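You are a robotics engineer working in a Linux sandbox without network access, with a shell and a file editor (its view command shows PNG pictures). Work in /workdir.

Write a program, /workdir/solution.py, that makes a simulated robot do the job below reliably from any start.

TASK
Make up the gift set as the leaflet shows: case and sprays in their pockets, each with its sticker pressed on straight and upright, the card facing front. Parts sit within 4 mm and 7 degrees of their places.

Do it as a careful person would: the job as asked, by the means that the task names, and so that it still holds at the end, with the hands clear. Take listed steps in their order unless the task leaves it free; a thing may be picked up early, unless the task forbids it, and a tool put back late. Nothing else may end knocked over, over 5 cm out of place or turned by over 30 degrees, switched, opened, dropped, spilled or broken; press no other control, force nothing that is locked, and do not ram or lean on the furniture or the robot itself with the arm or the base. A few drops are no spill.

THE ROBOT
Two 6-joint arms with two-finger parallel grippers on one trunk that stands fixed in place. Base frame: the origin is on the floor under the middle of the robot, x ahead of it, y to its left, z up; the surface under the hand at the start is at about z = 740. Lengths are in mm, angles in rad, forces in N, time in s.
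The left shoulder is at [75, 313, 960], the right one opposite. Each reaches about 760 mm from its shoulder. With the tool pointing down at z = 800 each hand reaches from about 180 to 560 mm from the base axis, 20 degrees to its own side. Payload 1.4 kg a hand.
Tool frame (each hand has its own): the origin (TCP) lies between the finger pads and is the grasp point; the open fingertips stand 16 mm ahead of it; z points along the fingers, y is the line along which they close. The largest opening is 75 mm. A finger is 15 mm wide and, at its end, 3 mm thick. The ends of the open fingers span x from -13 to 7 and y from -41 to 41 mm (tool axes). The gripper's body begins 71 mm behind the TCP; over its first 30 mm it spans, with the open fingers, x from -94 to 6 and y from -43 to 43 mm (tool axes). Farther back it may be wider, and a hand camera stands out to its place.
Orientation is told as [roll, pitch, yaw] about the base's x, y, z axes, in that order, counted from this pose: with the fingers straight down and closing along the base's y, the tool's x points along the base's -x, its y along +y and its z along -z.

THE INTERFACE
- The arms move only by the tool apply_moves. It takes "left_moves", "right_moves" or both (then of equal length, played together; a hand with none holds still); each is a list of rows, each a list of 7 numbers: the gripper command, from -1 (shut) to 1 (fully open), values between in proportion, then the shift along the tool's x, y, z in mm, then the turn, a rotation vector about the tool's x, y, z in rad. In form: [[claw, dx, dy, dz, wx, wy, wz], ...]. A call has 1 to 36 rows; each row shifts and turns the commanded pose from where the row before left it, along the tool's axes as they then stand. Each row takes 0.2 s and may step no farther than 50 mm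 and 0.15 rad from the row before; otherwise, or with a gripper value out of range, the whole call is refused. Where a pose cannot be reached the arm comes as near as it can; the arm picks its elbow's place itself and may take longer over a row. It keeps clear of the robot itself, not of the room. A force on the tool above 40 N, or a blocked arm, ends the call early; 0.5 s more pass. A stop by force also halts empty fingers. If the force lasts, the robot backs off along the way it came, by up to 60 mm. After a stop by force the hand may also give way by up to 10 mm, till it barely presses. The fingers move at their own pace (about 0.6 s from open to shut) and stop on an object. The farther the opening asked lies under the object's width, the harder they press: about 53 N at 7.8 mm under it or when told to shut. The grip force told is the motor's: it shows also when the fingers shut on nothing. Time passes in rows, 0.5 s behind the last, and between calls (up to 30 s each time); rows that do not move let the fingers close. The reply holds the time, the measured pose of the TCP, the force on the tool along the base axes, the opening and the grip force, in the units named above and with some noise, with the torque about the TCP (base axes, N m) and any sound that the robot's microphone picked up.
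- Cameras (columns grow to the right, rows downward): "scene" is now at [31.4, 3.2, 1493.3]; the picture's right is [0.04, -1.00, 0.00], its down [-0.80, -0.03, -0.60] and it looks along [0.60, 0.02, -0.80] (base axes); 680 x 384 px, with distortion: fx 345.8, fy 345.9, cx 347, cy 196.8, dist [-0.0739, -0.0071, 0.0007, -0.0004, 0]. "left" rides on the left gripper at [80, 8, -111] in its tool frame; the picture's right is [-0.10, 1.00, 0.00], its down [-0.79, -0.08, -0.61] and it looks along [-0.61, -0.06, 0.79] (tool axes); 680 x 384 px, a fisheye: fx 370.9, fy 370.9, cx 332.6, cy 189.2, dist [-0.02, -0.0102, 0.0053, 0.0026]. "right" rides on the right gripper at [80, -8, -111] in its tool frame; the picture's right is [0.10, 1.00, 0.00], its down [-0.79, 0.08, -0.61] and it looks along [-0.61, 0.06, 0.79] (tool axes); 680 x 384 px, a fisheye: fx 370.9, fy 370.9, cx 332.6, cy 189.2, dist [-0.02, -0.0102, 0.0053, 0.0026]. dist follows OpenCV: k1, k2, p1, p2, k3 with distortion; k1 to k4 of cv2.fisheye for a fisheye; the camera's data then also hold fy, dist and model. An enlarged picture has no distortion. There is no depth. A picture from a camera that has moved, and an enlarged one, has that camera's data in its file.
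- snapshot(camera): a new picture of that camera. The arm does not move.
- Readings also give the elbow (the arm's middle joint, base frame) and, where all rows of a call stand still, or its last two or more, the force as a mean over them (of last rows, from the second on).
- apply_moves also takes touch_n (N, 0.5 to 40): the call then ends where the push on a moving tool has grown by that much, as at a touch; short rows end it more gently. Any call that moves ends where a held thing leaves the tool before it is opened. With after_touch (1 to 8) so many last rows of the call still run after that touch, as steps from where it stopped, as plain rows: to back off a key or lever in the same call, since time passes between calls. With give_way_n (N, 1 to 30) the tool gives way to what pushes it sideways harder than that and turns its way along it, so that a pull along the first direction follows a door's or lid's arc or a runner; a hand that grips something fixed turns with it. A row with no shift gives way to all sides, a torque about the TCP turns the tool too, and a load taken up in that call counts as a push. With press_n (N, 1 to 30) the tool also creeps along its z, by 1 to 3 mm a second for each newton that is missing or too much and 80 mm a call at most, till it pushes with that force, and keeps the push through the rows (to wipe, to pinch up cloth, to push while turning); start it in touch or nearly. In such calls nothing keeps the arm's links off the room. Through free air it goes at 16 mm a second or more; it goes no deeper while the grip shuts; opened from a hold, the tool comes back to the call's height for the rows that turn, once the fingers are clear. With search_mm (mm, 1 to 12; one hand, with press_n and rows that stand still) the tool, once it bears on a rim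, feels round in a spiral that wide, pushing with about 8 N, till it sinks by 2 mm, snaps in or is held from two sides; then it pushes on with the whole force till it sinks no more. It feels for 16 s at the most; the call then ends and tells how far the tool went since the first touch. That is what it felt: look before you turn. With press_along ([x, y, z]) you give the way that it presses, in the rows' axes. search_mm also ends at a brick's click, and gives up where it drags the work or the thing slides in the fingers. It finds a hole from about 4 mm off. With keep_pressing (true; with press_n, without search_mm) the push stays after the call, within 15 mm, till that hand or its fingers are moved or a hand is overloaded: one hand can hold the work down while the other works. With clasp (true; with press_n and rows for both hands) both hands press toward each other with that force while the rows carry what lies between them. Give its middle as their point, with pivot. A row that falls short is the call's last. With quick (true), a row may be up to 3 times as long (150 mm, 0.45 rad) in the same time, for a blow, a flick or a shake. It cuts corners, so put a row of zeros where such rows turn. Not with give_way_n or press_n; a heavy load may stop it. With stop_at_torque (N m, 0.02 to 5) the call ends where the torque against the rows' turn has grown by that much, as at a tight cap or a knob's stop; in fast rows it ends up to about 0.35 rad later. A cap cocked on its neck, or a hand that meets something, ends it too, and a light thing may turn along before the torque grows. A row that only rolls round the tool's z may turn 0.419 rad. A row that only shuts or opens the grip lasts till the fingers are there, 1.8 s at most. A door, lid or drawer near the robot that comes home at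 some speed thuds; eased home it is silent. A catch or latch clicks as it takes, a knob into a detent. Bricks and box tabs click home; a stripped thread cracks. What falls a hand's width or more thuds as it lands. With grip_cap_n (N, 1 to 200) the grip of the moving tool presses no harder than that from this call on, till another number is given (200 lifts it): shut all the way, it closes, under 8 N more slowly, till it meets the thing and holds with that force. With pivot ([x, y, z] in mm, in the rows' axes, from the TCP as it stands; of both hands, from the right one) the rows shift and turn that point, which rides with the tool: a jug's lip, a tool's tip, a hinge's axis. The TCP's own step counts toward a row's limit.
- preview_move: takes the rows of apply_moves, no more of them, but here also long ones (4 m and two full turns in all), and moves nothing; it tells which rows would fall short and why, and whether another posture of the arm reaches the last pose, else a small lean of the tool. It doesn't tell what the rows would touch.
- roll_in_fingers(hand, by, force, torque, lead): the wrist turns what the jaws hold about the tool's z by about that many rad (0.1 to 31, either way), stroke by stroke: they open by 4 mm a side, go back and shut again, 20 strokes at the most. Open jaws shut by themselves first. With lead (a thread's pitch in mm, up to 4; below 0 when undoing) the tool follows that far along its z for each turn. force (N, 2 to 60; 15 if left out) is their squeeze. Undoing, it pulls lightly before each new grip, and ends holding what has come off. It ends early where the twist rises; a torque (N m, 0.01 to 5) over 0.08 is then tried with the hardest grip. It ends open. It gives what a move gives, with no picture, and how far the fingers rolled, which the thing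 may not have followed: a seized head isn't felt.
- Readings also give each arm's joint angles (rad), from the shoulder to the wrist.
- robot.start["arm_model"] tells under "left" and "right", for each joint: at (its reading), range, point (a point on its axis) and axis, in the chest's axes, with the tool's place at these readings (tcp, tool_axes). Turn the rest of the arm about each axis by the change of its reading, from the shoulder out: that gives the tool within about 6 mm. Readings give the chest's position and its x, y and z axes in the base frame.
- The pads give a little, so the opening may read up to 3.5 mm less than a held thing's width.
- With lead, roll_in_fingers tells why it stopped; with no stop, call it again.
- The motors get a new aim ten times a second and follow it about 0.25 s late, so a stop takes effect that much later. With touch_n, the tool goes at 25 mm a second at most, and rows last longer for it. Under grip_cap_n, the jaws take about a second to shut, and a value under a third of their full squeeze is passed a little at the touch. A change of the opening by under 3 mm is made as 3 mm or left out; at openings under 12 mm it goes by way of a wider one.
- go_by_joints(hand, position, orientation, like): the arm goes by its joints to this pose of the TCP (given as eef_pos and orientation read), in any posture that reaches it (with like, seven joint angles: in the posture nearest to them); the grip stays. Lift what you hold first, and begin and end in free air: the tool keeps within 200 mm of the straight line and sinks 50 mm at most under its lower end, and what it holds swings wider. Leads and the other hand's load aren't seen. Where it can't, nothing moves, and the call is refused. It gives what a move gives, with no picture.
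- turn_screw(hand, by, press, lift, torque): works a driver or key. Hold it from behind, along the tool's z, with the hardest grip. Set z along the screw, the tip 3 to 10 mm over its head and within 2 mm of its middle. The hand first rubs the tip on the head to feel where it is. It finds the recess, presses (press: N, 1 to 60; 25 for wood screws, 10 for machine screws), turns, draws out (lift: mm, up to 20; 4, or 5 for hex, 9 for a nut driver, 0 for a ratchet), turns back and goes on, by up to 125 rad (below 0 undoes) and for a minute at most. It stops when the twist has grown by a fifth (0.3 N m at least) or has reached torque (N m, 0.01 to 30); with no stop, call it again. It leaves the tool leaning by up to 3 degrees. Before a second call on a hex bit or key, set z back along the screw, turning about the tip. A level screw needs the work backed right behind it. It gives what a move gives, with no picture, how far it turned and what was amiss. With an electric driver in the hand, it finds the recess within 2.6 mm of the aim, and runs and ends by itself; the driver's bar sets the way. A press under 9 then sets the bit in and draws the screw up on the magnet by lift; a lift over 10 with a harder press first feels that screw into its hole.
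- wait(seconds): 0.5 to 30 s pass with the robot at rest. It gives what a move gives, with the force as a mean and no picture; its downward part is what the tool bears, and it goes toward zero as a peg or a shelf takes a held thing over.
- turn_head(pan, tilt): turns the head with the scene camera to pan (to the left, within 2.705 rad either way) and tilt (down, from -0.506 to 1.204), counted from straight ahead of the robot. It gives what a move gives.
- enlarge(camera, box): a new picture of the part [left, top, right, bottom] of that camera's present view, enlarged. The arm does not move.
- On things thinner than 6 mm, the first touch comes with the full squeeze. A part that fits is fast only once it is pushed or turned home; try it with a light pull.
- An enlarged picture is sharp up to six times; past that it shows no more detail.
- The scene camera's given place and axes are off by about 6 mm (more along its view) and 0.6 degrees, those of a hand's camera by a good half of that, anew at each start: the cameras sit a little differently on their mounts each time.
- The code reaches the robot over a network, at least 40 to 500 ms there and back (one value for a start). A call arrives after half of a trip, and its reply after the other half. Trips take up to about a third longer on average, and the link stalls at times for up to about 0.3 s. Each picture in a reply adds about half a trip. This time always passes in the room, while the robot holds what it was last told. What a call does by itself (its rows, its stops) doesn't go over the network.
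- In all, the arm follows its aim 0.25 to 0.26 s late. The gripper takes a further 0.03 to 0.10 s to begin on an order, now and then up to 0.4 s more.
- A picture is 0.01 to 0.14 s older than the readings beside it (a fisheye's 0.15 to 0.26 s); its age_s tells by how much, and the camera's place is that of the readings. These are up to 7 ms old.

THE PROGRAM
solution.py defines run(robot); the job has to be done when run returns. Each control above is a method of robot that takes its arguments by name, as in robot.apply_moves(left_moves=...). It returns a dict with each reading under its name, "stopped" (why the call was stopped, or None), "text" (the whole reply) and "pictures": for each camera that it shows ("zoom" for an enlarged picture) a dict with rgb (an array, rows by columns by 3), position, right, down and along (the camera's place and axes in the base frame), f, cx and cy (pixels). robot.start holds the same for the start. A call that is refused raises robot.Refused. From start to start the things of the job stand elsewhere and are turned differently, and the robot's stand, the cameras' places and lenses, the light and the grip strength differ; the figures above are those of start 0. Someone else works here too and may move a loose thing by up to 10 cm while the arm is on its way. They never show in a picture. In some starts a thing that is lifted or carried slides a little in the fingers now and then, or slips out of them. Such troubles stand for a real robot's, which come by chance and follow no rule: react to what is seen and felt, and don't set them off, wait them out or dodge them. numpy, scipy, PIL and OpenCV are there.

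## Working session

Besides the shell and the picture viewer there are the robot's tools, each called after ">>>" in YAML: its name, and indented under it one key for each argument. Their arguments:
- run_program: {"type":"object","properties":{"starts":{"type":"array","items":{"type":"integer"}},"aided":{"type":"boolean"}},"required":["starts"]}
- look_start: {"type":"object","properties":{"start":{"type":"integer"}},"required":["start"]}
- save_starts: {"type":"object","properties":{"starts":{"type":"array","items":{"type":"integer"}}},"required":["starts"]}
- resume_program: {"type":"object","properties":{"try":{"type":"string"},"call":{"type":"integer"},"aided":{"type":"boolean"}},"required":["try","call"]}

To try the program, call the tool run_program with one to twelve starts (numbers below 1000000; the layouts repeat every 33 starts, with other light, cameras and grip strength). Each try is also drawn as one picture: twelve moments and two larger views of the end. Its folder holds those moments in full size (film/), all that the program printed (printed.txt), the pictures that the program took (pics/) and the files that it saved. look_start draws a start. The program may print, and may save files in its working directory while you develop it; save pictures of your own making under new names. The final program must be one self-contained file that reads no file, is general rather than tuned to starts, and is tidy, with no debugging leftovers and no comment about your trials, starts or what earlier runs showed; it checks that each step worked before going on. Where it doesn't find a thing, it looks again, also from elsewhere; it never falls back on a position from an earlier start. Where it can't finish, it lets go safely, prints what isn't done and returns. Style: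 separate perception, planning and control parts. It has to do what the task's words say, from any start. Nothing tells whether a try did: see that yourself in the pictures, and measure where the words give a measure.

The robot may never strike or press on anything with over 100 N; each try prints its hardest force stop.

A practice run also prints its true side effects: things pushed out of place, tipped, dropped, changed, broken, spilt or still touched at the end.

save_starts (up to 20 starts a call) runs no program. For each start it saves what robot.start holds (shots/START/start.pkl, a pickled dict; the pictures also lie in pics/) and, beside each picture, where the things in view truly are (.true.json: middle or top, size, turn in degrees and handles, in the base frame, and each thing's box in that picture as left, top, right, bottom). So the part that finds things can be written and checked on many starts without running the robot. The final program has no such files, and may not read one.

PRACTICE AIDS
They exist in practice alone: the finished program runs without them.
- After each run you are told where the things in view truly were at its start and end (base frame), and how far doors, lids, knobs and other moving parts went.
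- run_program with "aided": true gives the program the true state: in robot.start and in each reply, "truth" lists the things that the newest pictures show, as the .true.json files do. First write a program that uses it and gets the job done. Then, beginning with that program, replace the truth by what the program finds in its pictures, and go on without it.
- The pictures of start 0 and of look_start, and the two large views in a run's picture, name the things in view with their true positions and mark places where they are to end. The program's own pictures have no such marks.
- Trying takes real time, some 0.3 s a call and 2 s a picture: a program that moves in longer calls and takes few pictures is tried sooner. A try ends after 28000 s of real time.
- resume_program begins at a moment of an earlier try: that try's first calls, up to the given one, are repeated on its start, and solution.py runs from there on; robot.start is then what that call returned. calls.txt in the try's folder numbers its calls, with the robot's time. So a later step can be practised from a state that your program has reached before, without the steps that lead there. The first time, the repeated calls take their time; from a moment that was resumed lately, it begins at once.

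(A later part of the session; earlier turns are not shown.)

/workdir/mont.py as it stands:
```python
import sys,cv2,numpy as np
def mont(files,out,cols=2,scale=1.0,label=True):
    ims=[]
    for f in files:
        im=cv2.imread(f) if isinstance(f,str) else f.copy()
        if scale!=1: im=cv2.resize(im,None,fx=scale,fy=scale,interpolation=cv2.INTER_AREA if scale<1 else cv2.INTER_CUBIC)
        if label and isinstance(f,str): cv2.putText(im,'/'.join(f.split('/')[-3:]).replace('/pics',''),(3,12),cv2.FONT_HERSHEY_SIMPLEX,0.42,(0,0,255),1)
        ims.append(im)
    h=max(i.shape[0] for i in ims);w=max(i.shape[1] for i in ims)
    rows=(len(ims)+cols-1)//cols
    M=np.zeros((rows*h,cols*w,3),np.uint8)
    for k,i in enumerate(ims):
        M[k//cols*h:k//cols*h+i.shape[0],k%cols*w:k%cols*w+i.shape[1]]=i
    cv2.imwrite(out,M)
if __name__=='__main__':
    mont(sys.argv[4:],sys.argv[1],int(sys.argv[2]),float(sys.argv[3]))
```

```bash
cd /workdir; cat src/60_plan.py src/64_plan_card.py src/30_fit.py
```

```text
# ---------------------------------------------------------------------------
# Planning: keeping clear of things
# ---------------------------------------------------------------------------

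def hand_pose(position, yaw=0.0, pitch=0.0):
    """The tool pointing down, then pitched forward and turned (degrees)."""
    return make_pose(position, rotation(Z * rad(yaw)) @ rotation(-Y * rad(pitch)) @ TOOL_DOWN)


def rest_pose(arm):
    return hand_pose([250, 430 * arm.sign, 900])


def sighting_poses(scene, arm):
    """Poses from which a hand's camera sees the box from different sides."""
    places = [(-100, 55, 128, -20, 5), (-60, 35, 98, 0, 25), (-90, 0, 130, 25, 15), (-80, 60, 140, -50, 20)]
    return [scene.box @ hand_pose([x, y * arm.sign, z], yaw * arm.sign, pitch) for x, y, z, yaw, pitch in places]


def watching_pose(scene, y):
    """A pose from which the right hand's camera sees the box from the side, clear of a hand at work at that y."""
    return scene.box @ hand_pose([-45, min(y, 0) - 215, 130], 85, 45)


def fill(bodies):
    """Points all over some convex bodies."""
    points = []
    for corners in bodies:
        for first, second in combinations(corners, 2):
            points.append(np.linspace(first, second, 2 + int(norm(second - first) / 7)))
    points = np.vstack(bodies + points)
    return points[np.unique((points / [6, 3, 6]).round(), axis=0, return_index=True)[1]]


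@lru_cache(maxsize=None)
def hand_points(gap):
    return fill(hand_bodies(gap))


def part_points(part):
    return fill([cuboid(*corners) for corners in part_blocks(part)])


class Obstacles:
    """The things of a scene as blocks, but for one that is being handled."""

    def __init__(self, scene, but=None):
        self.blocks = []
        self.add(np.eye(4), (0, -900, 0), (1000, 900, TABLE_Z))
        self.add(np.eye(4), (WORK_HIGH[0], -900, 0), (1000, 900, 1100))
        middle, half = np.array(MAT_MIDDLE), np.array(MAT_SIZE) / 2
        self.add(scene.box, (*(middle - half), -50), (*(middle + half), MAT_Z - BOX_Z))
        half = np.array(BOX_SIZE) / 2
        self.add(scene.box, (*-half, -50), (*half, 0))
        for corner in half * [[1, 1], [1, -1], [-1, 1], [-1, -1]]:
            self.add(scene.box, (*(corner - 20), -50), (*(corner + 20), -7))
        for part in PARTS:
            if part is not but and part.name in scene.places:
                for low, high in part_blocks(part):
                    self.add(scene.places[part.name], low, high)
        for sticker in STICKERS:
            if sticker is not but and sticker.name in scene.places:
                near = -sticker.size[0] / 2
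                self.add(scene.places[sticker.name], (near, -40, -70), (near + 90, 40, 0))
        if scene.card is not None and but != "card":
            self.add(scene.card, (-6, -CARD_WIDTH / 2, 0), (6, CARD_WIDTH / 2, CARD_HEIGHT))
            self.add(scene.card, (-14, -92, 0), (14, 92, BAR_TOP_Z - BAR_FLOOR_Z))

    def with_hand(self, pose, gap):
        """The same obstacles, with a hand at this pose among them."""
        for body in hand_bodies(gap):
            self.add(pose, body.min(0), body.max(0))
        return self

    def add(self, pose, low, high):
        self.blocks.append((inverse(pose @ make_pose(np.add(low, high) / 2)), np.subtract(high, low) / 2))

    def clearance(self, points, poses):
        """The least distance from the blocks that some points have at any of the poses."""
        least = np.inf
        for pose in poses:
            for frame, half in self.blocks:
                beyond = np.abs(transform(frame @ pose, points)) - half
                least = min(least, (norm(np.maximum(beyond, 0), axis=1) + np.minimum(beyond.max(1), 0)).min())
        return least


def strain(arm, poses):
    """A cost for being stretched or near a joint's stop at the worst of some poses."""
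    worst = 0.0
    for pose in poses:
        joints = arm.calibration.reach(pose)
        if joints is None or arm.chain.leeway(joints) < 0.05:
            return np.inf
        worst = max(worst, 3 * ramp(joints[2], 1.0, 0.4) ** 2 + 2 * ramp(arm.chain.leeway(joints), 0.2, 0.05))
    return worst


def plan_route(arm, goal, obstacles, load=np.empty((0, 3))):
    """Poses through which the arm can swing to a goal, with its hand and load clear of things."""
    points = np.vstack([hand_points(5 * round(arm.gap / 5)), load])
    begin = arm.pose
    room = min(14.0, obstacles.clearance(points, [begin, goal]) - 2)
    routes = [[]]
    for rise in (20, 45, 80, 130):
        for back in (0, -rise):
            above = [shifted(pose, [back, 0, rise]) for pose in (begin, goal)]
            routes += [above[:1], above[1:], above]
    routes += [[*route, rest_pose(arm)] for route in ([], [shifted(begin, [0, 0, 45])])]
    for route in routes:
        stops = [arm.joints] + [arm.calibration.reach(pose) for pose in route + [goal]]
        if all(joints is not None for joints in stops):
            way = (np.linspace(first, second, 2 + int(np.abs(second - first).max() / 0.05))
                   for first, second in zip(stops, stops[1:]))
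            poses = (arm.calibration.pose(joints) for leg in way for joints in leg)
            if all(obstacles.clearance(points, [pose]) >= room for pose in poses):
                return route + [goal]
    raise Trouble(f"the {arm.side} hand has no clear way")


# ---------------------------------------------------------------------------
# Planning: how to grip a part, and where to take it
# ---------------------------------------------------------------------------

Transfer = namedtuple("Transfer", "grasp opening goal")
Transfer.__doc__ = """The tool's pose in the part's frame, the fingers' opening, and the pose to put the part in."""

HOVER = make_pose([20, 0, -85])
CLOSE_BY = make_pose([10, 0, -45])


def grasps(part):
    """Ways to grip a part by its sides with the fingertips above its pocket, each with a cost."""
    for flip in (0, np.pi):
        for pitch in (-20, -10, 0, 10, 15, 20, 25, 30, 35, 40, 45):
            axes = rotation(-Y * rad(pitch)) @ rotation(Z * flip) @ TOOL_DOWN
            lowest = (np.vstack(finger_sections(0, 1)) @ axes.T)[:, 2].min()
            height = part.depth + 3.5 - part.size[2] / 2 - lowest
            yield make_pose([part.balance - 10 * axes[0, 2], 0, height], axes), abs(pitch - 10) / 25


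def grasp_cost(arm, obstacles, tool, opening):
    """What it costs to come to a tool pose with the fingers open, or to leave it."""
    way = [tool, tool @ CLOSE_BY, tool @ HOVER]
    room = obstacles.clearance(hand_points(opening), way)
    if room < 0.5:
        return np.inf
    return strain(arm, [tool, way[2], shifted(tool, [0, 0, 45])]) + 2 * ramp(room, 6, 0.5)


def resting_places(scene, part, obstacles):
    """Free places to put a part down on, nearest first, and least turned from its pocket first."""
    here = scene.places[part.name][:3, 3]
    spots = [here] + [transform(scene.box, [x, y, 0]) for x in (-10, -35, -180) for y in range(200, 341, 35)]
    spots.sort(key=lambda spot: norm(spot[:2] - here[:2]) + 100 * (scene.ground(spot) != MAT_Z))
    points = part_points(part)
    for yaw in (0, 30, -30, 60, -60, 75, -75, 90, -90):
        for spot in spots:
            pose = flat_pose([*spot[:2], scene.ground(spot) + part.size[2] / 2], yaw_of(scene.box) + rad(yaw))
            grounds = {scene.ground(corner) for corner in transform(pose, cuboid(*part_blocks(part)[0]) * 0.8)}
            if len(grounds) == 1 and BOX_Z not in grounds and obstacles.clearance(points[points[:, 2] > 0], [pose]) > 6:
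                yield pose


def plan_transfer(arm, scene, part):
    """The best way to take a part to its pocket, or else to a place from which it can be gripped for that."""
    obstacles = Obstacles(scene, part)
    narrow = part.size[1] + 12
    openings = {min(part.size[1] + 22, FULL_OPENING): 0.0, narrow: 0.7}
    pocket = scene.pocket(part)

    def pick_cost(pose, grasp):
        return min((grasp_cost(arm, obstacles, pose @ grasp, opening) + cost, opening)
                   for opening, cost in openings.items())

    picks, fitting = [], []
    for grasp, cost in grasps(part):
        picking, opening = pick_cost(scene.places[part.name], grasp)
        placing = grasp_cost(arm, obstacles, pocket @ grasp, narrow)
        if np.isfinite(placing):
            fitting.append(grasp)
        if np.isfinite(picking):
            picks.append((cost + picking + placing, cost + picking, Transfer(grasp, opening, pocket)))
    if any(np.isfinite(pick[0]) for pick in picks):
        return min(picks, key=lambda pick: pick[0])[2]
    picks = [pick[2] for pick in sorted(picks, key=lambda pick: pick[1])[:6]]
    for place in resting_places(scene, part, obstacles) if picks else []:
        if any(pick_cost(place, grasp)[0] < 2 for grasp in fitting[:3]):
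            for pick in picks:
                if grasp_cost(arm, obstacles, place @ pick.grasp, narrow) < 2:
                    return pick._replace(goal=place)
    raise Trouble(f"the {part.name} lies where it cannot be gripped")
# ---------------------------------------------------------------------------
# Planning: how to get the card out of its stand and into the box
# ---------------------------------------------------------------------------

CARD_BITE = 55.0
CARD_LIFT = 24.0
# The way in to the standing card, as shifts from the grasp.
ABOVE_CARD, AT_CARD_TOP = (-25.0, 0.0, CARD_BITE + 20), (-8.0, 0.0, CARD_BITE - 10)

Regrip = namedtuple("Regrip", "stopover grasp")
Regrip.__doc__ = """The pose in which the card is stood for a change of grip, and the grasp it then gets."""


def card_grasp(lean=0.0, y=0.0):
    """The tool's pose in the card's frame when it pinches the card from above, leaning to the left."""
    return tip_pose([0, y, CARD_HEIGHT - CARD_BITE], axes_from(rotation(-X * rad(lean)) @ -Z, -X))


def fork_opening(tilt):
    return CARD_THICKNESS + CARD_BITE * np.sin(rad(tilt))


def fork_grasp(tilt):
    """The tool's pose in the card's frame when it is tilted and partly open, so that the near
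    finger's tip touches the card's face and the far finger its upper edge."""
    axes = rotation(-Y * rad(tilt)) @ card_grasp()[:3, :3]
    return tip_pose(Z * (CARD_HEIGHT - CARD_BITE) - axes[:, 1] * fork_opening(tilt) / 2, axes)


def leaning_card(foot, tilt):
    """The card's pose, from where it was in its stand, when it rests on top of that and leans towards the robot."""
    return make_pose([foot, 0, BAR_TOP_Z - BAR_FLOOR_Z], rotation(-Y * rad(tilt)))


def entering_card(scene, slant, height):
    """The card's pose on the way into its slot, leaning towards the robot by a slant (degrees),
    with its lower edge at a height above the box."""
    middle = Z * SLOT_DEPTH / 2
    return scene.slot() @ make_pose(middle, rotation(-Y * rad(slant))) @ make_pose(middle + Z * height)


def nudging_pose(scene, lean, slant, grasp):
    """The tool's pose with its fingers around the top of the card that leans in its slot (degrees).
    They are slanted more than in the grasp, which leaves the arm some reach."""
    tips = make_pose([2 + 95 * np.tan(rad(lean)), 0, CARD_HEIGHT - 22], rotation(-Y * rad(slant + 12)))
    return scene.slot() @ tips @ shifted(grasp, -Z * (CARD_HEIGHT - CARD_BITE))


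def card_points():
    return fill([CARD_PIECES[0].corners])


def plan_stopover(arm, scene, grasp):
    """A free place within easy reach on which to stand the card."""
    obstacles = Obstacles(scene)
    for x in (-20, -55, 15, -150):
        for y in (270, 235, 305):
            spot = transform(scene.box, [x, y, 0])
            pose = flat_pose([*spot[:2], scene.ground(spot)], yaw_of(scene.box))
            tools = [pose @ card_grasp(), pose @ grasp]
            room = min(obstacles.clearance(card_points(), [shifted(pose, Z * 13)]),
                       obstacles.clearance(hand_points(10), tools))
            if room > 12 and strain(arm, [shifted(tool, Z * 40) for tool in tools]) < 0.5:
                return pose
    raise Trouble("there is no room to change the grip on the card")


def plan_slant(arm, scene, grasp):
    """The cost of taking the card into its slot in a grasp, and the slant that keeps the arm from being stretched."""
    def cost(slant):
        tools = [entering_card(scene, slant, height) @ grasp for height in (28, -SLOT_DEPTH)]
        return (slant / 6) ** 2 + strain(arm, tools)

    return min((cost(slant), slant) for slant in range(9))


def plan_regrip(arm, scene):
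    """The most upright grasp in which the card reaches its slot, and where to change to it."""
    cost, lean = min((lean / 30 + plan_slant(arm, scene, shifted(card_grasp(lean, 45), X * 4))[0], lean)
                     for lean in range(37, 56, 3))
    if not np.isfinite(cost):
        raise Trouble("the card's slot is out of reach")
    return Regrip(plan_stopover(arm, scene, card_grasp(lean, 45)), card_grasp(lean, 45))


def plan_tilt(arm, card, reserve):
    """The least tilt of the tool (degrees) that reaches the standing card with some mm in reserve."""
    raised = shifted(upright(card), [reserve, 0, CARD_LIFT + 6])
    cost, tilt = min((tilt / 8 + strain(arm, [raised @ fork_grasp(tilt)]), tilt) for tilt in range(14, 32))
    if not np.isfinite(cost):
        raise Trouble("the card is out of reach")
    return tilt
# ---------------------------------------------------------------------------
# Perception: pictures, and fitting a known outline to them
# ---------------------------------------------------------------------------

class View:
    """An enlarged (undistorted) picture with the pose of its camera."""

    def __init__(self, picture, pose, gains=None):
        self.rgb = cv2.GaussianBlur(np.asarray(picture["rgb"], np.float32), (0, 0), 0.7)
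        if gains is not None:
            self.rgb *= np.float32(gains)
        self.f = float(picture["f"])
        self.centre = np.array([picture["cx"], picture["cy"]], float)
        self.pose = pose
        self.hidden = []

    @property
    def eye(self):
        return self.pose[:3, 3]

    def project(self, points):
        local = (np.asarray(points, float) - self.eye) @ self.pose[:3, :3]
        return local[..., :2] / np.maximum(local[..., 2:], 1.0) * self.f + self.centre

    def grain(self, points):
        """The pixels that a step of the search for edges takes: one, or more where things are near."""
        return max(1.0, 0.28 * self.f / norm(points.mean(0) - self.eye))

    def colours(self, pixels):
        pixels = np.asarray(pixels, np.float32)
        grid = pixels if pixels.ndim == 3 else pixels[None]
        found = cv2.remap(self.rgb, grid, None, cv2.INTER_LINEAR, borderMode=cv2.BORDER_REPLICATE)
        return found.reshape(pixels.shape[:-1] + (3,))

    def shows(self, pixels, margin=2):
        """Which pixels lie in the picture and outside all that is known to be in the way."""
        size = np.array(self.rgb.shape[1::-1])
        seen = np.all((pixels >= margin) & (pixels < size - margin), -1)
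        for outline in self.hidden:
            seen &= ~within(outline, pixels, 2.0)
        return seen

    def hide(self, points):
        """Marks the convex body with these corners as being in the way."""
        pixels = self.project(points)
        self.hidden.append(pixels[hull_order(pixels)])


def hull_order(pixels):
    return cv2.convexHull(pixels.astype(np.float32), returnPoints=False).ravel()


def outward_normals(polygon):
    along = np.roll(polygon, -1, 0) - polygon
    return np.column_stack([along[:, 1], -along[:, 0]]) / (norm(along, axis=1)[:, None] + 1e-9)


def within(polygon, pixels, margin):
    """Which pixels lie in a convex polygon that is widened by a margin."""
    normals = outward_normals(polygon)
    return np.all(pixels @ normals.T - np.sum(polygon * normals, 1) < margin, -1)


Piece = namedtuple("Piece", "corners test solid", defaults=(False,))
Piece.__doc__ = """A convex part of a thing, with a test of the colours on both sides of its outline.
A solid piece hides the outlines of the other pieces."""

Stretch = namedtuple("Stretch", "view test pixels normals jacobian")
Stretch.__doc__ = """What a view shows of one piece's outline, with how it moves as the thing does."""

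Fit = namedtuple("Fit", "pose support seen covariance")
Fit.__doc__ = """A fitted pose, the share of the seen outline that lies on edges, and the share seen."""


def outline_samples(view, pieces, pose, spacing):
    """Points on each piece's outline as seen from the view, with their normals in the picture."""
    shapes = []
    for piece in pieces:
        corners = transform(pose, piece.corners)
        pixels = view.project(corners)
        order = hull_order(pixels)
        shapes.append((corners[order], pixels[order]))
    samples = []
    for index, (corners, polygon) in enumerate(shapes):
        sides = np.roll(corners, -1, 0) - corners
        lengths = norm(sides, axis=1) + 1e-9
        ends = np.cumsum(lengths)
        places = np.arange(spacing / 2, ends[-1], spacing)
        side = np.searchsorted(ends, places)
        points = corners[side] + sides[side] * (1 - (ends[side] - places) / lengths[side])[:, None]
        pixels = view.project(points)
        free = np.ones(len(points), bool)
        for other, piece in enumerate(pieces):
            if piece.solid and other != index:
                free &= ~within(shapes[other][1], pixels, 1.0)
        samples.append((points[free], outward_normals(polygon)[side][free]))
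    return samples


def edge_candidates(stretch, reach, count):
    """For each pixel of a stretch the best edges along its normal: their offsets and strengths."""
    view, test, pixels, normals, _ = stretch
    steps = np.arange(-reach - 2, reach + 3, dtype=float)
    lines = pixels[:, None] + steps[None, :, None] * normals[:, None]
    colours = view.colours(lines)
    slope = norm(colours[:, 2:] - colours[:, :-2], axis=2)
    before, here, after = slope[:, :-2], slope[:, 1:-1], slope[:, 2:]
    contrast = here / (colours[:, 2:-2].sum(2) + 60.0)
    strength = contrast ** 2 / (contrast ** 2 + 0.02 ** 2) * test(colours[:, :-4], colours[:, 4:])
    strength *= (here >= before) & (here > after) & view.shows(lines[:, 2:-2])
    offsets = steps[2:-2] + 0.5 * (before - after) / np.minimum(before - 2 * here + after, -1e-6)
    best = np.argsort(-strength, axis=1)[:, :count]
    return np.take_along_axis(offsets, best, 1).clip(-2 * reach, 2 * reach), np.take_along_axis(strength, best, 1)


def pixel_jacobian(view, points, normals, origin):
    """How far each point moves along its normal, in pixels, for a twist about the origin."""
    axes = view.pose[:3, :3]
    local = (points - view.eye) @ axes
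    depth = np.maximum(local[:, 2:], 1.0)
    pull = np.column_stack([normals, -np.sum(normals * local[:, :2] / depth, 1)]) * view.f / depth @ axes.T
    return np.hstack([pull, np.cross(points - origin, pull)])


def match_edges(jacobian, offsets, strengths, state, starts, widths):
    """Slides an outline onto edge candidates from several starts, and keeps the best result.

    `state` is the present deviation from the expected pose in standard deviations;
    the starts and the result are steps from there."""
    steps = starts.copy()
    weight = min(1.0, 60.0 / len(offsets))
    for width in widths:
        misses = offsets[None] - (steps @ jacobian.T)[:, :, None]
        likeness = strengths[None] * np.exp(-0.5 * (misses / width) ** 2)
        shares = likeness / (likeness.sum(2, keepdims=True) + 0.15)
        scale = weight / (0.6 * width) ** 2
        information = np.einsum("hn,ni,nj->hij", shares.sum(2) * scale, jacobian, jacobian, optimize=True)
        information += np.eye(len(state))
        pull = ((shares * offsets[None]).sum(2) * scale) @ jacobian - state
        steps = np.linalg.solve(information, pull[..., None])[..., 0]
    misses = offsets[None] - (steps @ jacobian.T)[:, :, None]
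    hits = (strengths[None] * np.exp(-0.5 * (misses / widths[-1]) ** 2)).max(2)
    best = np.argmax(2.0 * weight * hits.sum(1) - 0.5 * ((steps + state) ** 2).sum(1))
    return steps[best], hits[best], information[best]


def seen_stretches(views, pieces, pose, spacing, floor):
    """The stretches of a thing's outline that the views show, and their share of the whole."""
    stretches, total = [], 0
    for view in views:
        for piece, (points, normals) in zip(pieces, outline_samples(view, pieces, pose, spacing)):
            seen = view.shows(view.project(points)) & (points[:, 2] > floor)
            total += len(points)
            if seen.any():
                points, normals = points[seen], normals[seen]
                grain = view.grain(points)
                jacobian = pixel_jacobian(view, points, normals, pose[:3, 3]) / grain
                stretches.append(Stretch(view, piece.test, view.project(points), normals * grain, jacobian))
    return stretches, sum(len(stretch.pixels) for stretch in stretches) / max(total, 1)


def fit_outline(views, pieces, pose, freedom, spacing=2.0, floor=-np.inf):
    """Fits a thing's pose to pictures. The rows of `freedom` are the twists, one
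    standard deviation each, by which it may differ from the expected pose.
    What lies below the height `floor` is taken as hidden."""
    freedom = np.asarray(freedom, float)
    expected, state = pose, np.zeros(len(freedom))
    random = np.random.default_rng(0)
    for stage, (limit, tries) in enumerate([(150, 48), (14, 12), (5, 1), (4, 1)]):
        stretches, seen = seen_stretches(views, pieces, pose, spacing, floor)
        if sum(len(stretch.pixels) for stretch in stretches) < 12:
            return Fit(expected, 0.0, 0.0, freedom.T @ freedom)
        jacobian = np.vstack([stretch.jacobian for stretch in stretches]) @ freedom.T
        spread = np.percentile(norm(jacobian, axis=1), 80)
        reach = int(np.clip(3 * spread, 4, limit))
        candidates = [edge_candidates(stretch, reach, 6 if reach > 20 else 3) for stretch in stretches]
        offsets, strengths = (np.vstack(part) for part in zip(*candidates))
        starts = random.normal(size=(tries, len(state))) * min(1.2, reach / (2.5 * spread))
        starts[0] = 0
        widths = np.geomspace(max(reach / 5, 1.2), 1.0 if stage else max(1.2, reach / 30), 8)
        step, hits, information = match_edges(jacobian, offsets, strengths, state, starts, widths)
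        state = state + step
        pose = displaced(expected, state @ freedom)
    covariance = freedom.T @ np.linalg.solve(information, freedom)
    return Fit(pose, float(np.mean(hits > 0.25)), seen, covariance)


def freedom_of(shift, turn, axes=np.eye(3)):
    """Standard deviations along three axes (mm) and about them (degrees), as twists."""
    return np.diag([*shift, *rad(turn)]) @ np.kron(np.eye(2), axes.T)


def trusted(fit, least_support=0.55):
    return fit.support >= least_support and fit.seen >= 0.25
```

```bash
cd /workdir; grep -n "" runs/079_start6846/log.txt | sed -n '/CardStep/,$p' | head -80 | cut -c1-260; ls runs/079_start6846 | tail -30; cat dev.py
```

```text
211:[343 762s] > CardStep approach
212:[343 762s] PLAN tilt 27
213:[346 772s]  fit 105 fit_standing_card v [130] sup 0.90 seen 0.50 d [ 1.4  7.7 -3.4] [ 0.6 -0.2  0.3]deg -> [627.6 293.6 746.3] rpy[ 0.4 -3.8  0.1]
214:[346 772s] PLAN tilt 27
215:[350 776s]  fit 106 fit_standing_card v [131] sup 0.73 seen 0.46 d [ 0.5 -1.   0.1] [-0.1 -0.1  0. ]deg -> [628.1 292.6 746.4] rpy[ 0.3 -3.9  0.1]
216:[350 776s] > CardStep draw_out
217:[356 789s] RAISED 7.0 CARD true [640.0, 292.0, 827.0] yaw 5.0 tilt 4
218:[356 789s] > CardStep take_up
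219:[358 794s] RAISED 10.0 CARD true [641.0, 283.0, 791.0] yaw 3.0 tilt 46
220:[358 794s]  fit 107 fit_standing_card v [133] sup 0.00 seen 0.16 d [0. 0. 0.] [0. 0. 0.]deg -> [626.2 286.  749.8] rpy[-0.2 -3.6 -0.2]
221:[361 802s] > CardStep look_at_load
222:[362 802s]  fit 108 look_at_load v [134] sup 0.83 seen 0.51 d [  1.9 -22.5 -14.1] [-3.6  4.4 -3.4]deg -> [602.1 270.7 789. ] rpy[ -4.1 -20.5  -1.6]
223:[362 802s]  fit 109 look_at_load v [134] sup 0.57 seen 0.55 d [ 11.6  -1.8 -25.9] [-20.7  -0.9 -17.3]deg -> [611.8 291.4 777.2] rpy[-23.  -27.   -7.1]
224:[362 802s] TROUBLE the card is not seen in the fingers
225:[366 815s]  fit 110 align_head v [135] sup 0.99 seen 1.00 d [0. 0. 0.] [-0.  0.  0.]deg -> [498.8   0.5 772. ] rpy[-0.   0.   0.1]
226:[368 815s]  fit 111 fit_standing_card v [137] sup 0.25 seen 0.60 d [-17.1   0.8  -0.1] [-0.4  7.3  0.8]deg -> [690.9 -51.2 749.9] rpy[-0.3  7.3  0.8]
227:[372 825s] TROUBLE the card was not found
228:[375 832s]  fit 112 align_head v [140] sup 0.99 seen 1.00 d [-0. -0.  0.] [-0.  0. -0.]deg -> [498.7   0.5 772. ] rpy[-0.   0.   0.1]
229:[377 832s]  fit 113 fit_standing_card v [142] sup 0.20 seen 0.76 d [-15.8   0.8  -0.1] [-0.3  6.6  0.9]deg -> [692.2 -51.2 749.9] rpy[-0.2  6.6  0.9]
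230:[381 842s] TROUBLE the card was not found
231:[384 849s]  fit 114 align_head v [145] sup 0.99 seen 1.00 d [-0. -0.  0.] [-0.  0. -0.]deg -> [498.7   0.5 772. ] rpy[-0.   0.   0.1]
232:[386 849s]  fit 115 fit_standing_card v [147] sup 0.27 seen 0.55 d [-18.    1.   -0.1] [-0.3  8.   0.6]deg -> [690.  -51.  749.9] rpy[-0.3  8.   0.6]
233:[390 859s] TROUBLE the card was not found
234:[393 866s]  fit 116 align_head v [150] sup 0.99 seen 1.00 d [-0.  0.  0.] [-0.  0. -0.]deg -> [498.7   0.5 772. ] rpy[-0.   0.   0.1]
235:[394 866s]  fit 117 confirm_seated v [151] sup 0.80 seen 0.77 d [-1.2 -0.3  0.3] [-0.1  0.  -0.1]deg -> [485.6   0.2 774.3] rpy[-0.1  0.   0. ]
236:[395 866s]  fit 118 confirm_seated v [152] sup 0.93 seen 0.65 d [ 1.1 -0.7  0. ] [-0.3  0.1 -0.2]deg -> [488.  -82.2 777. ] rpy[-0.3  0.1 -0.1]
237:[396 866s]  fit 119 confirm_seated v [153] sup 0.74 seen 0.65 d [-0.3  0.4 -0.1] [1.1 0.  0.8]deg -> [486.3  82.9 776.9] rpy[1.1 0.  0.9]
238:[397 866s]  fit 120 confirm_seated v [154] sup 0.73 seen 0.65 d [-0.3  0.4 -0.1] [1.1 0.  0.8]deg -> [486.3  82.9 776.9] rpy[1.1 0.  0.9]
239:[398 866s]  fit 121 fit_laid_sticker v [155] sup 1.00 seen 1.00 d [-0.7  0.1  0.3] [ 0.3 -0.3 -0.2]deg -> [464.7  82.7 794.2] rpy[ 0.3 -0.3  0.6]
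240:[398 866s]    LAID green sticker off [-0.7  0.1  0. ] [ 0.  -0.  -0.2]deg TRUE off [ 0.  -0.5  0. ] yaw 1 tilt 0
241:[399 866s]  fit 122 confirm_seated v [156] sup 0.80 seen 0.77 d [-1.4 -0.2  0.6] [-0.1  0.1 -0.3]deg -> [485.4   0.3 774.6] rpy[-0.1  0.1 -0.2]
242:[400 866s]  fit 123 fit_laid_sticker v [157] sup 1.00 seen 1.00 d [-0.6 -1.3  0.2] [ 0.  -0.3  0.1]deg -> [484.8  -1.  785.8] rpy[ 0.  -0.3 -0.1]
243:[400 866s]    LAID navy sticker off [-0.6 -1.3  0. ] [ 0.  -0.   0.1]deg TRUE off [-1. -2.  0.] yaw 0 tilt 0
244:[401 866s]  fit 124 confirm_seated v [158] sup 0.93 seen 0.65 d [ 1.1 -0.7  0. ] [-0.3  0.1 -0.2]deg -> [488.  -82.2 777. ] rpy[-0.3  0.1 -0.1]
245:[402 866s]  fit 125 fit_laid_sticker v [159] sup 1.00 seen 1.00 d [-0.4  0.   0.3] [-0.2 -0.4 -0.2]deg -> [466.6 -82.2 794.3] rpy[-0.2 -0.4 -0.3]
246:[402 866s]    LAID orange sticker off [-0.4  0.   0. ] [-0.  -0.  -0.2]deg TRUE off [ 0.  -0.5  0. ] yaw -1 tilt 0
247:[402 866s] > CardStep lean
248:[403 866s]  fit 126 card_lean v [160] sup 0.00 seen 0.65 d [0. 0. 0.] [0. 0. 0.]deg -> [561.7   0.6 753. ] rpy[0.  0.  0.1]
249:[403 866s] TROUBLE the card is not seen in its slot
250:[403 866s] FINAL mask [-1  0  0] y0 t0 | nav [-2 -2  0] y0 t0 | blue [ 1 -0  0] y0 t0 | ora [ 1 -1  0] y-1 t0 | pink [-1  0  0] y0 t0 | gre [-1  0  0] y1 t0 | card [ -3 279 -56] y-2 t98
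v146.pkl
v146.png
v147.pkl
v147.png
v148.pkl
v148.png
v149.pkl
v149.png
v150.pkl
v150.png
v151.pkl
v151.png
v152.pkl
v152.png
v153.pkl
v153.png
v154.pkl
v154.png
v155.pkl
v155.png
v156.pkl
v156.png
v157.pkl
v157.png
v158.pkl
v158.png
v159.pkl
v159.png
v160.pkl
v160.png
# ---- dev hooks (not part of the final program)
import pickle,os,time,sys
np.set_printoptions(precision=2,suppress=True,linewidth=200)
class Dev: n=0;calls=0;t=0;robot=None;tag=''
def log(*a):
    with open('log.txt','a') as f: print('[%d %.0fs]'%(Dev.calls,Dev.t),*a,file=f)
def fmt(T): return '%s rpy%s'%(T[:3,3].round(1),np.degrees(Rotation.from_matrix(T[:3,:3]).as_euler('xyz')).round(1))
def tw(e): return '%s %sdeg'%(e[:3].round(1),np.degrees(e[3:]).round(1))
class Spy:
    def __init__(s,r): s._r=r;s.start=r.start;s.Refused=r.Refused;Dev.robot=s;s.truth={}
    def __getattr__(s,k):
        def f(**kw):
            Dev.calls+=1;r=getattr(s._r,k)(**kw);Dev.t=r.get('time_s',Dev.t);s.last=r
            for t in r.get('truth') or []: s.truth[t['name']]=t
            if r.get('stopped'): log('STOPPED',k,r['stopped'])
            extra=[l for l in r['text'].split('\n') if not l.startswith(('left_','right_','chest','head pan','time_s')) and 'joints allow' not in l and 'times; it has' not in l and l!='taken']
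            if extra: log('TEXT',extra)
            return r
        return f
_vi=View.__init__
def _view_init(s,p,pose,gains=None):
    _vi(s,p,pose,gains);Dev.n+=1;s.n=Dev.n
    cv2.imwrite('v%03d.png'%Dev.n,np.asarray(p['rgb'])[...,::-1])
    
    pickle.dump(dict(f=p['f'],cx=p['cx'],cy=p['cy'],pose=pose,gains=gains,truth=dict(Dev.robot.truth)),open('v%03d.pkl'%Dev.n,'wb'))
View.__init__=_view_init
_fo=fit_outline
def fit_outline(views,pieces,pose,freedom,spacing=2.0,floor=-np.inf):
    F=_fo(views,pieces,pose,freedom,spacing,floor);Dev.k=getattr(Dev,'k',0)+1
    if sys._getframe(2).f_code.co_name=='<genexpr>': Dev.k-=1;return F
    log(' fit',Dev.k,sys._getframe(1).f_code.co_name,'v',[v.n for v in views],'sup %.2f seen %.2f'%(F.support,F.seen),'d',tw(difference(F.pose,pose)),'->',fmt(F.pose))
    pickle.dump(dict(views=[(v.n,v.pose,v.hidden) for v in views],pieces=[(p.corners,getattr(p.test,'__name__',''),p.solid) for p in pieces],pose=pose,freedom=freedom,spacing=spacing,floor=floor,fit=tuple(F)),open('f%03d.pkl'%Dev.k,'wb'))
    return F
class _P(pickle.Pickler):
    def persistent_id(s,o):
        for i,t in enumerate(PARTS+STICKERS):
            if o is t: return 'T:%d'%i
        return 'robot' if isinstance(o,Spy) else ('G:'+o.__name__ if (isinstance(o,type) or callable(o)) and getattr(o,'__name__',None) in globals() and globals()[o.__name__] is o and getattr(o,'__module__','')==__name__ else None)
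class _U(pickle.Unpickler):
    def persistent_load(s,i): return Dev.robot if i=='robot' else (PARTS+STICKERS)[int(i[2:])] if i[0]=='T' else globals()[i[2:]]
def checkpoint(name,obj):
    _P(open('cp_%s.pkl'%name,'wb')).dump((Dev.calls,obj));log('CHECKPOINT',name,'call',Dev.calls)
def restore(run,name):
    Dev.calls,obj=_U(open('/workdir/runs/%s/cp_%s.pkl'%(run,name),'rb')).load();return obj
_move=Arm.move
def _move2(s,pose,speed=12.0,extra=0.0,by_way_of=()):
    p0=s.pose;r=_move(s,pose,speed,extra,by_way_of);by=sys._getframe(1).f_code.co_name
    with open('moves.txt','a') as f: print(Dev.calls,s.side[0],by,'to',pose[:3,3].round(1),'len %.1f'%norm(pose[:3,3]-p0[:3,3]),'err',tw(difference(s.pose,pose)),'F',s.force,'gap',s.gap,file=f)
    return r
Arm.move=_move2

_ti=Trouble.__init__
def _t_init(s,*a): _ti(s,*a);sys._getframe(1).f_code.co_name!='do' and log('TROUBLE',*a)
Trouble.__init__=_t_init
def tpose(name):
    t=[v for k,v in Dev.robot.truth.items() if name in k]
    if not t: return np.eye(4),0
    t=t[0];return flat_pose(t['centre'],rad(t['yaw']+90))@make_pose([0,7.5*('spray' in t['name']),0]),t['tilt']
def vs(W,name,pose):
    """believed pose against truth, both in the box frame"""
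    if not Dev.robot.truth: return ''
    B=tpose('gift box')[0] if any('gift box' in k for k in Dev.robot.truth) else make_pose([500,265+tpose('navy')[0][1,3],760])
    T,tilt=tpose(name);T=inverse(shifted(B,[0,0,12]))@T;P=inverse(W.scene.box)@pose
    return 'TRUE %s yaw %.0f tilt %s | believed %s'%(T[:3,3].round(1),np.degrees(yaw_of(T)),tilt,fmt(P))
def trace(cls,name,after=None):
    f=getattr(cls,name)
    def g(s,*a,**k):
        log('>',cls.__name__,name);r=f(s,*a,**k)
        if after: log('  ',name,after(s,r))
        return r
    setattr(cls,name,g)
_key=lambda s:s.part.name.split()[0]+(' mask' if s.part is CASE else ' pocket')
trace(PartStep,'refit',lambda s,r:vs(s,_key(s),s.place))
trace(PartStep,'look_at_load',lambda s,r:vs(s,_key(s),s.arm.pose@s.held)+' held '+fmt(s.held))
trace(PartStep,'approach',lambda s,r:fmt(r.grasp)+' goal '+fmt(r.goal))
for n in('put','let_go','recover'): trace(PartStep,n)
def vsk(s,pose): return vs(s,s.sticker.name,pose)+' part '+vs(s,s.sticker.part.name.split()[0]+(' mask' if s.sticker.part is CASE else ' pocket'),s.scene.places[s.sticker.part.name]).split('|')[0]
trace(StickerStep,'fit',lambda s,r:vsk(s,r)+' goal '+fmt(inverse(s.scene.box)@s.goal))
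_fls=Scene.fit_laid_sticker
def _fls2(s,st,views):
    r=_fls(s,st,views);T,tilt=tpose(st.name);P=tpose(st.part.name.split()[0]+(' mask' if st.part is CASE else ' pocket'))[0]
    log('   LAID',st.name,'off',r is not None and tw(r),'TRUE off',(inverse(P)@T)[:3,3].round(1)-[st.middle,0,st.part.size[2]/2],'yaw %.0f tilt'%np.degrees(yaw_of(inverse(P)@T)),tilt);return r
Scene.fit_laid_sticker=_fls2
for n in('plan','peel','bring','line_up','release','press'): trace(StickerStep,n)
_play=Arm.play
def _play2(s,path,extra=0.0):
    j0=s.joints;_play(s,path,extra);e=difference(s.read_pose,s.chain.pose(path[-1]))
    if norm(e[:3])>20 or norm(e[3:])>.06:
        log('SHORT',s.side,tw(e),'from',j0,'to',path[-1],'got',s.joints,'rows',len(path))
Arm.play=_play2
_send=Arm.send
def _send2(s,commands,**o):
    _send(s,commands,**o);r=Dev.robot.last
    with open('stiff.pkl','ab') as f: pickle.dump((s.side,s.command,s.joints,r[s.side+'_ft_force'],r[s.side+'_ft_torque'],sys._getframe(3).f_code.co_name),f)
Arm.send=_send2

def tcard(s):
    t=[v for k,v in Dev.robot.truth.items() if 'card' in k]
    return 'CARD true %s yaw %s tilt %s'%(t[0]['centre'],t[0]['yaw']+90,t[0]['tilt']) if t else ''
def bcard(s,P): 
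    off=s.scene.box[:3,3]-[500,round((s.scene.box[1,3]-8)/50)*50+5,772]
    return ' bel %s %s'%((transform(P,Z*61)-off).round(1),fmt(P).split('rpy')[1])
trace(CardStep,'look_at_load',lambda s,r:tcard(s)+bcard(s,s.arm.pose@s.held)+' slant %d el %.2f'%(s.slant,s.arm.joints[2])+' tip in card '+str(transform(inverse(s.held),Z*TIP).round(1)))
for n in('approach','draw_out','take_up','change_grip','insert','lift','let_go'): trace(CardStep,n)
_cr=Scene.card_foot
def _cr2(s,v): r=_cr(s,v);log('RAISED',r,tcard(s));return r
Scene.card_foot=_cr2
_pc=plan_tilt
def plan_tilt(a,c,r):
    p=_pc(a,c,r);log('PLAN tilt',p);return p
_dab=StickerStep.dab
def _dab2(s,arm,tool,point):
    r=_dab(s,arm,tool,point)
    with open('dabs.txt','a') as f: print(Dev.calls,s.sticker.name[:4],arm.side[0],r,tw(difference(arm.pose,shifted(tool,point))),'F',arm.force,'j',arm.joints,file=f)
    return r
StickerStep.dab=_dab2
_note=Arm.note
def _note2(s,r): _note(s,r);s.force=np.array(r[s.side+'_ft_force'])
Arm.note=_note2
trace(CardStep,'lean',lambda s,r:'%.1f %s box %s gap %s x %.1f el %.2f'%(r,tcard(s),tpose('gift box')[0][0,3],s.arm.gap,(inverse(s.scene.slot())@s.arm.pose)[0,3],s.arm.joints[2]))
trace(StickerStep,'misalignment',lambda s,r:tw(r))
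```

```bash
cd /workdir; python mont.py pics/a.png 2 1.0 runs/079_start6846/v132.png runs/079_start6846/v133.png runs/079_start6846/v134.png runs/079_start6846/v136.png; awk '$1>=346 && $1<=366' runs/079_start6846/moves.txt | cut -c1-220
```

```text
347 l approach to [624.1 293.7 878.6] len 39.7 err [-0.1  1.8  0.1] [ 0.1 -0.1  0.2]deg F [-7.8 -0.3 -0.8] gap 50.8
352 l draw_out to [632.6 292.6 833.7] len 46.7 err [-0.  -0.   1.6] [-0.1 -0.3  0.3]deg F [-0.6  0.   1.7] gap 50.8
354 l draw_out to [632.6 292.6 833.7] len 5.2 err [ 0.3 -1.8 -1.9] [-0.1 -0.1 -0.2]deg F [-1.6 -1.2  0. ] gap 27.3
355 l draw_out to [632.6 292.6 857.7] len 26.0 err [6.5 2.3 2.3] [ 0.3 -1.4  0.2]deg F [ 2.9 -1.2 -1.9] gap 27.6
357 l take_up to [602.7 292.5 838.8] len 42.2 err [-1.9  1.1  3.5] [-0.   0.   0.2]deg F [7.2 0.1 1. ] gap 27.6
361 l take_up to [557.7 292.5 873.8] len 54.6 err [7.6 0.7 4.6] [-0.1 -1.9  0.1]deg F [ 3.8 -0.4 -1.3] gap 0.3
```

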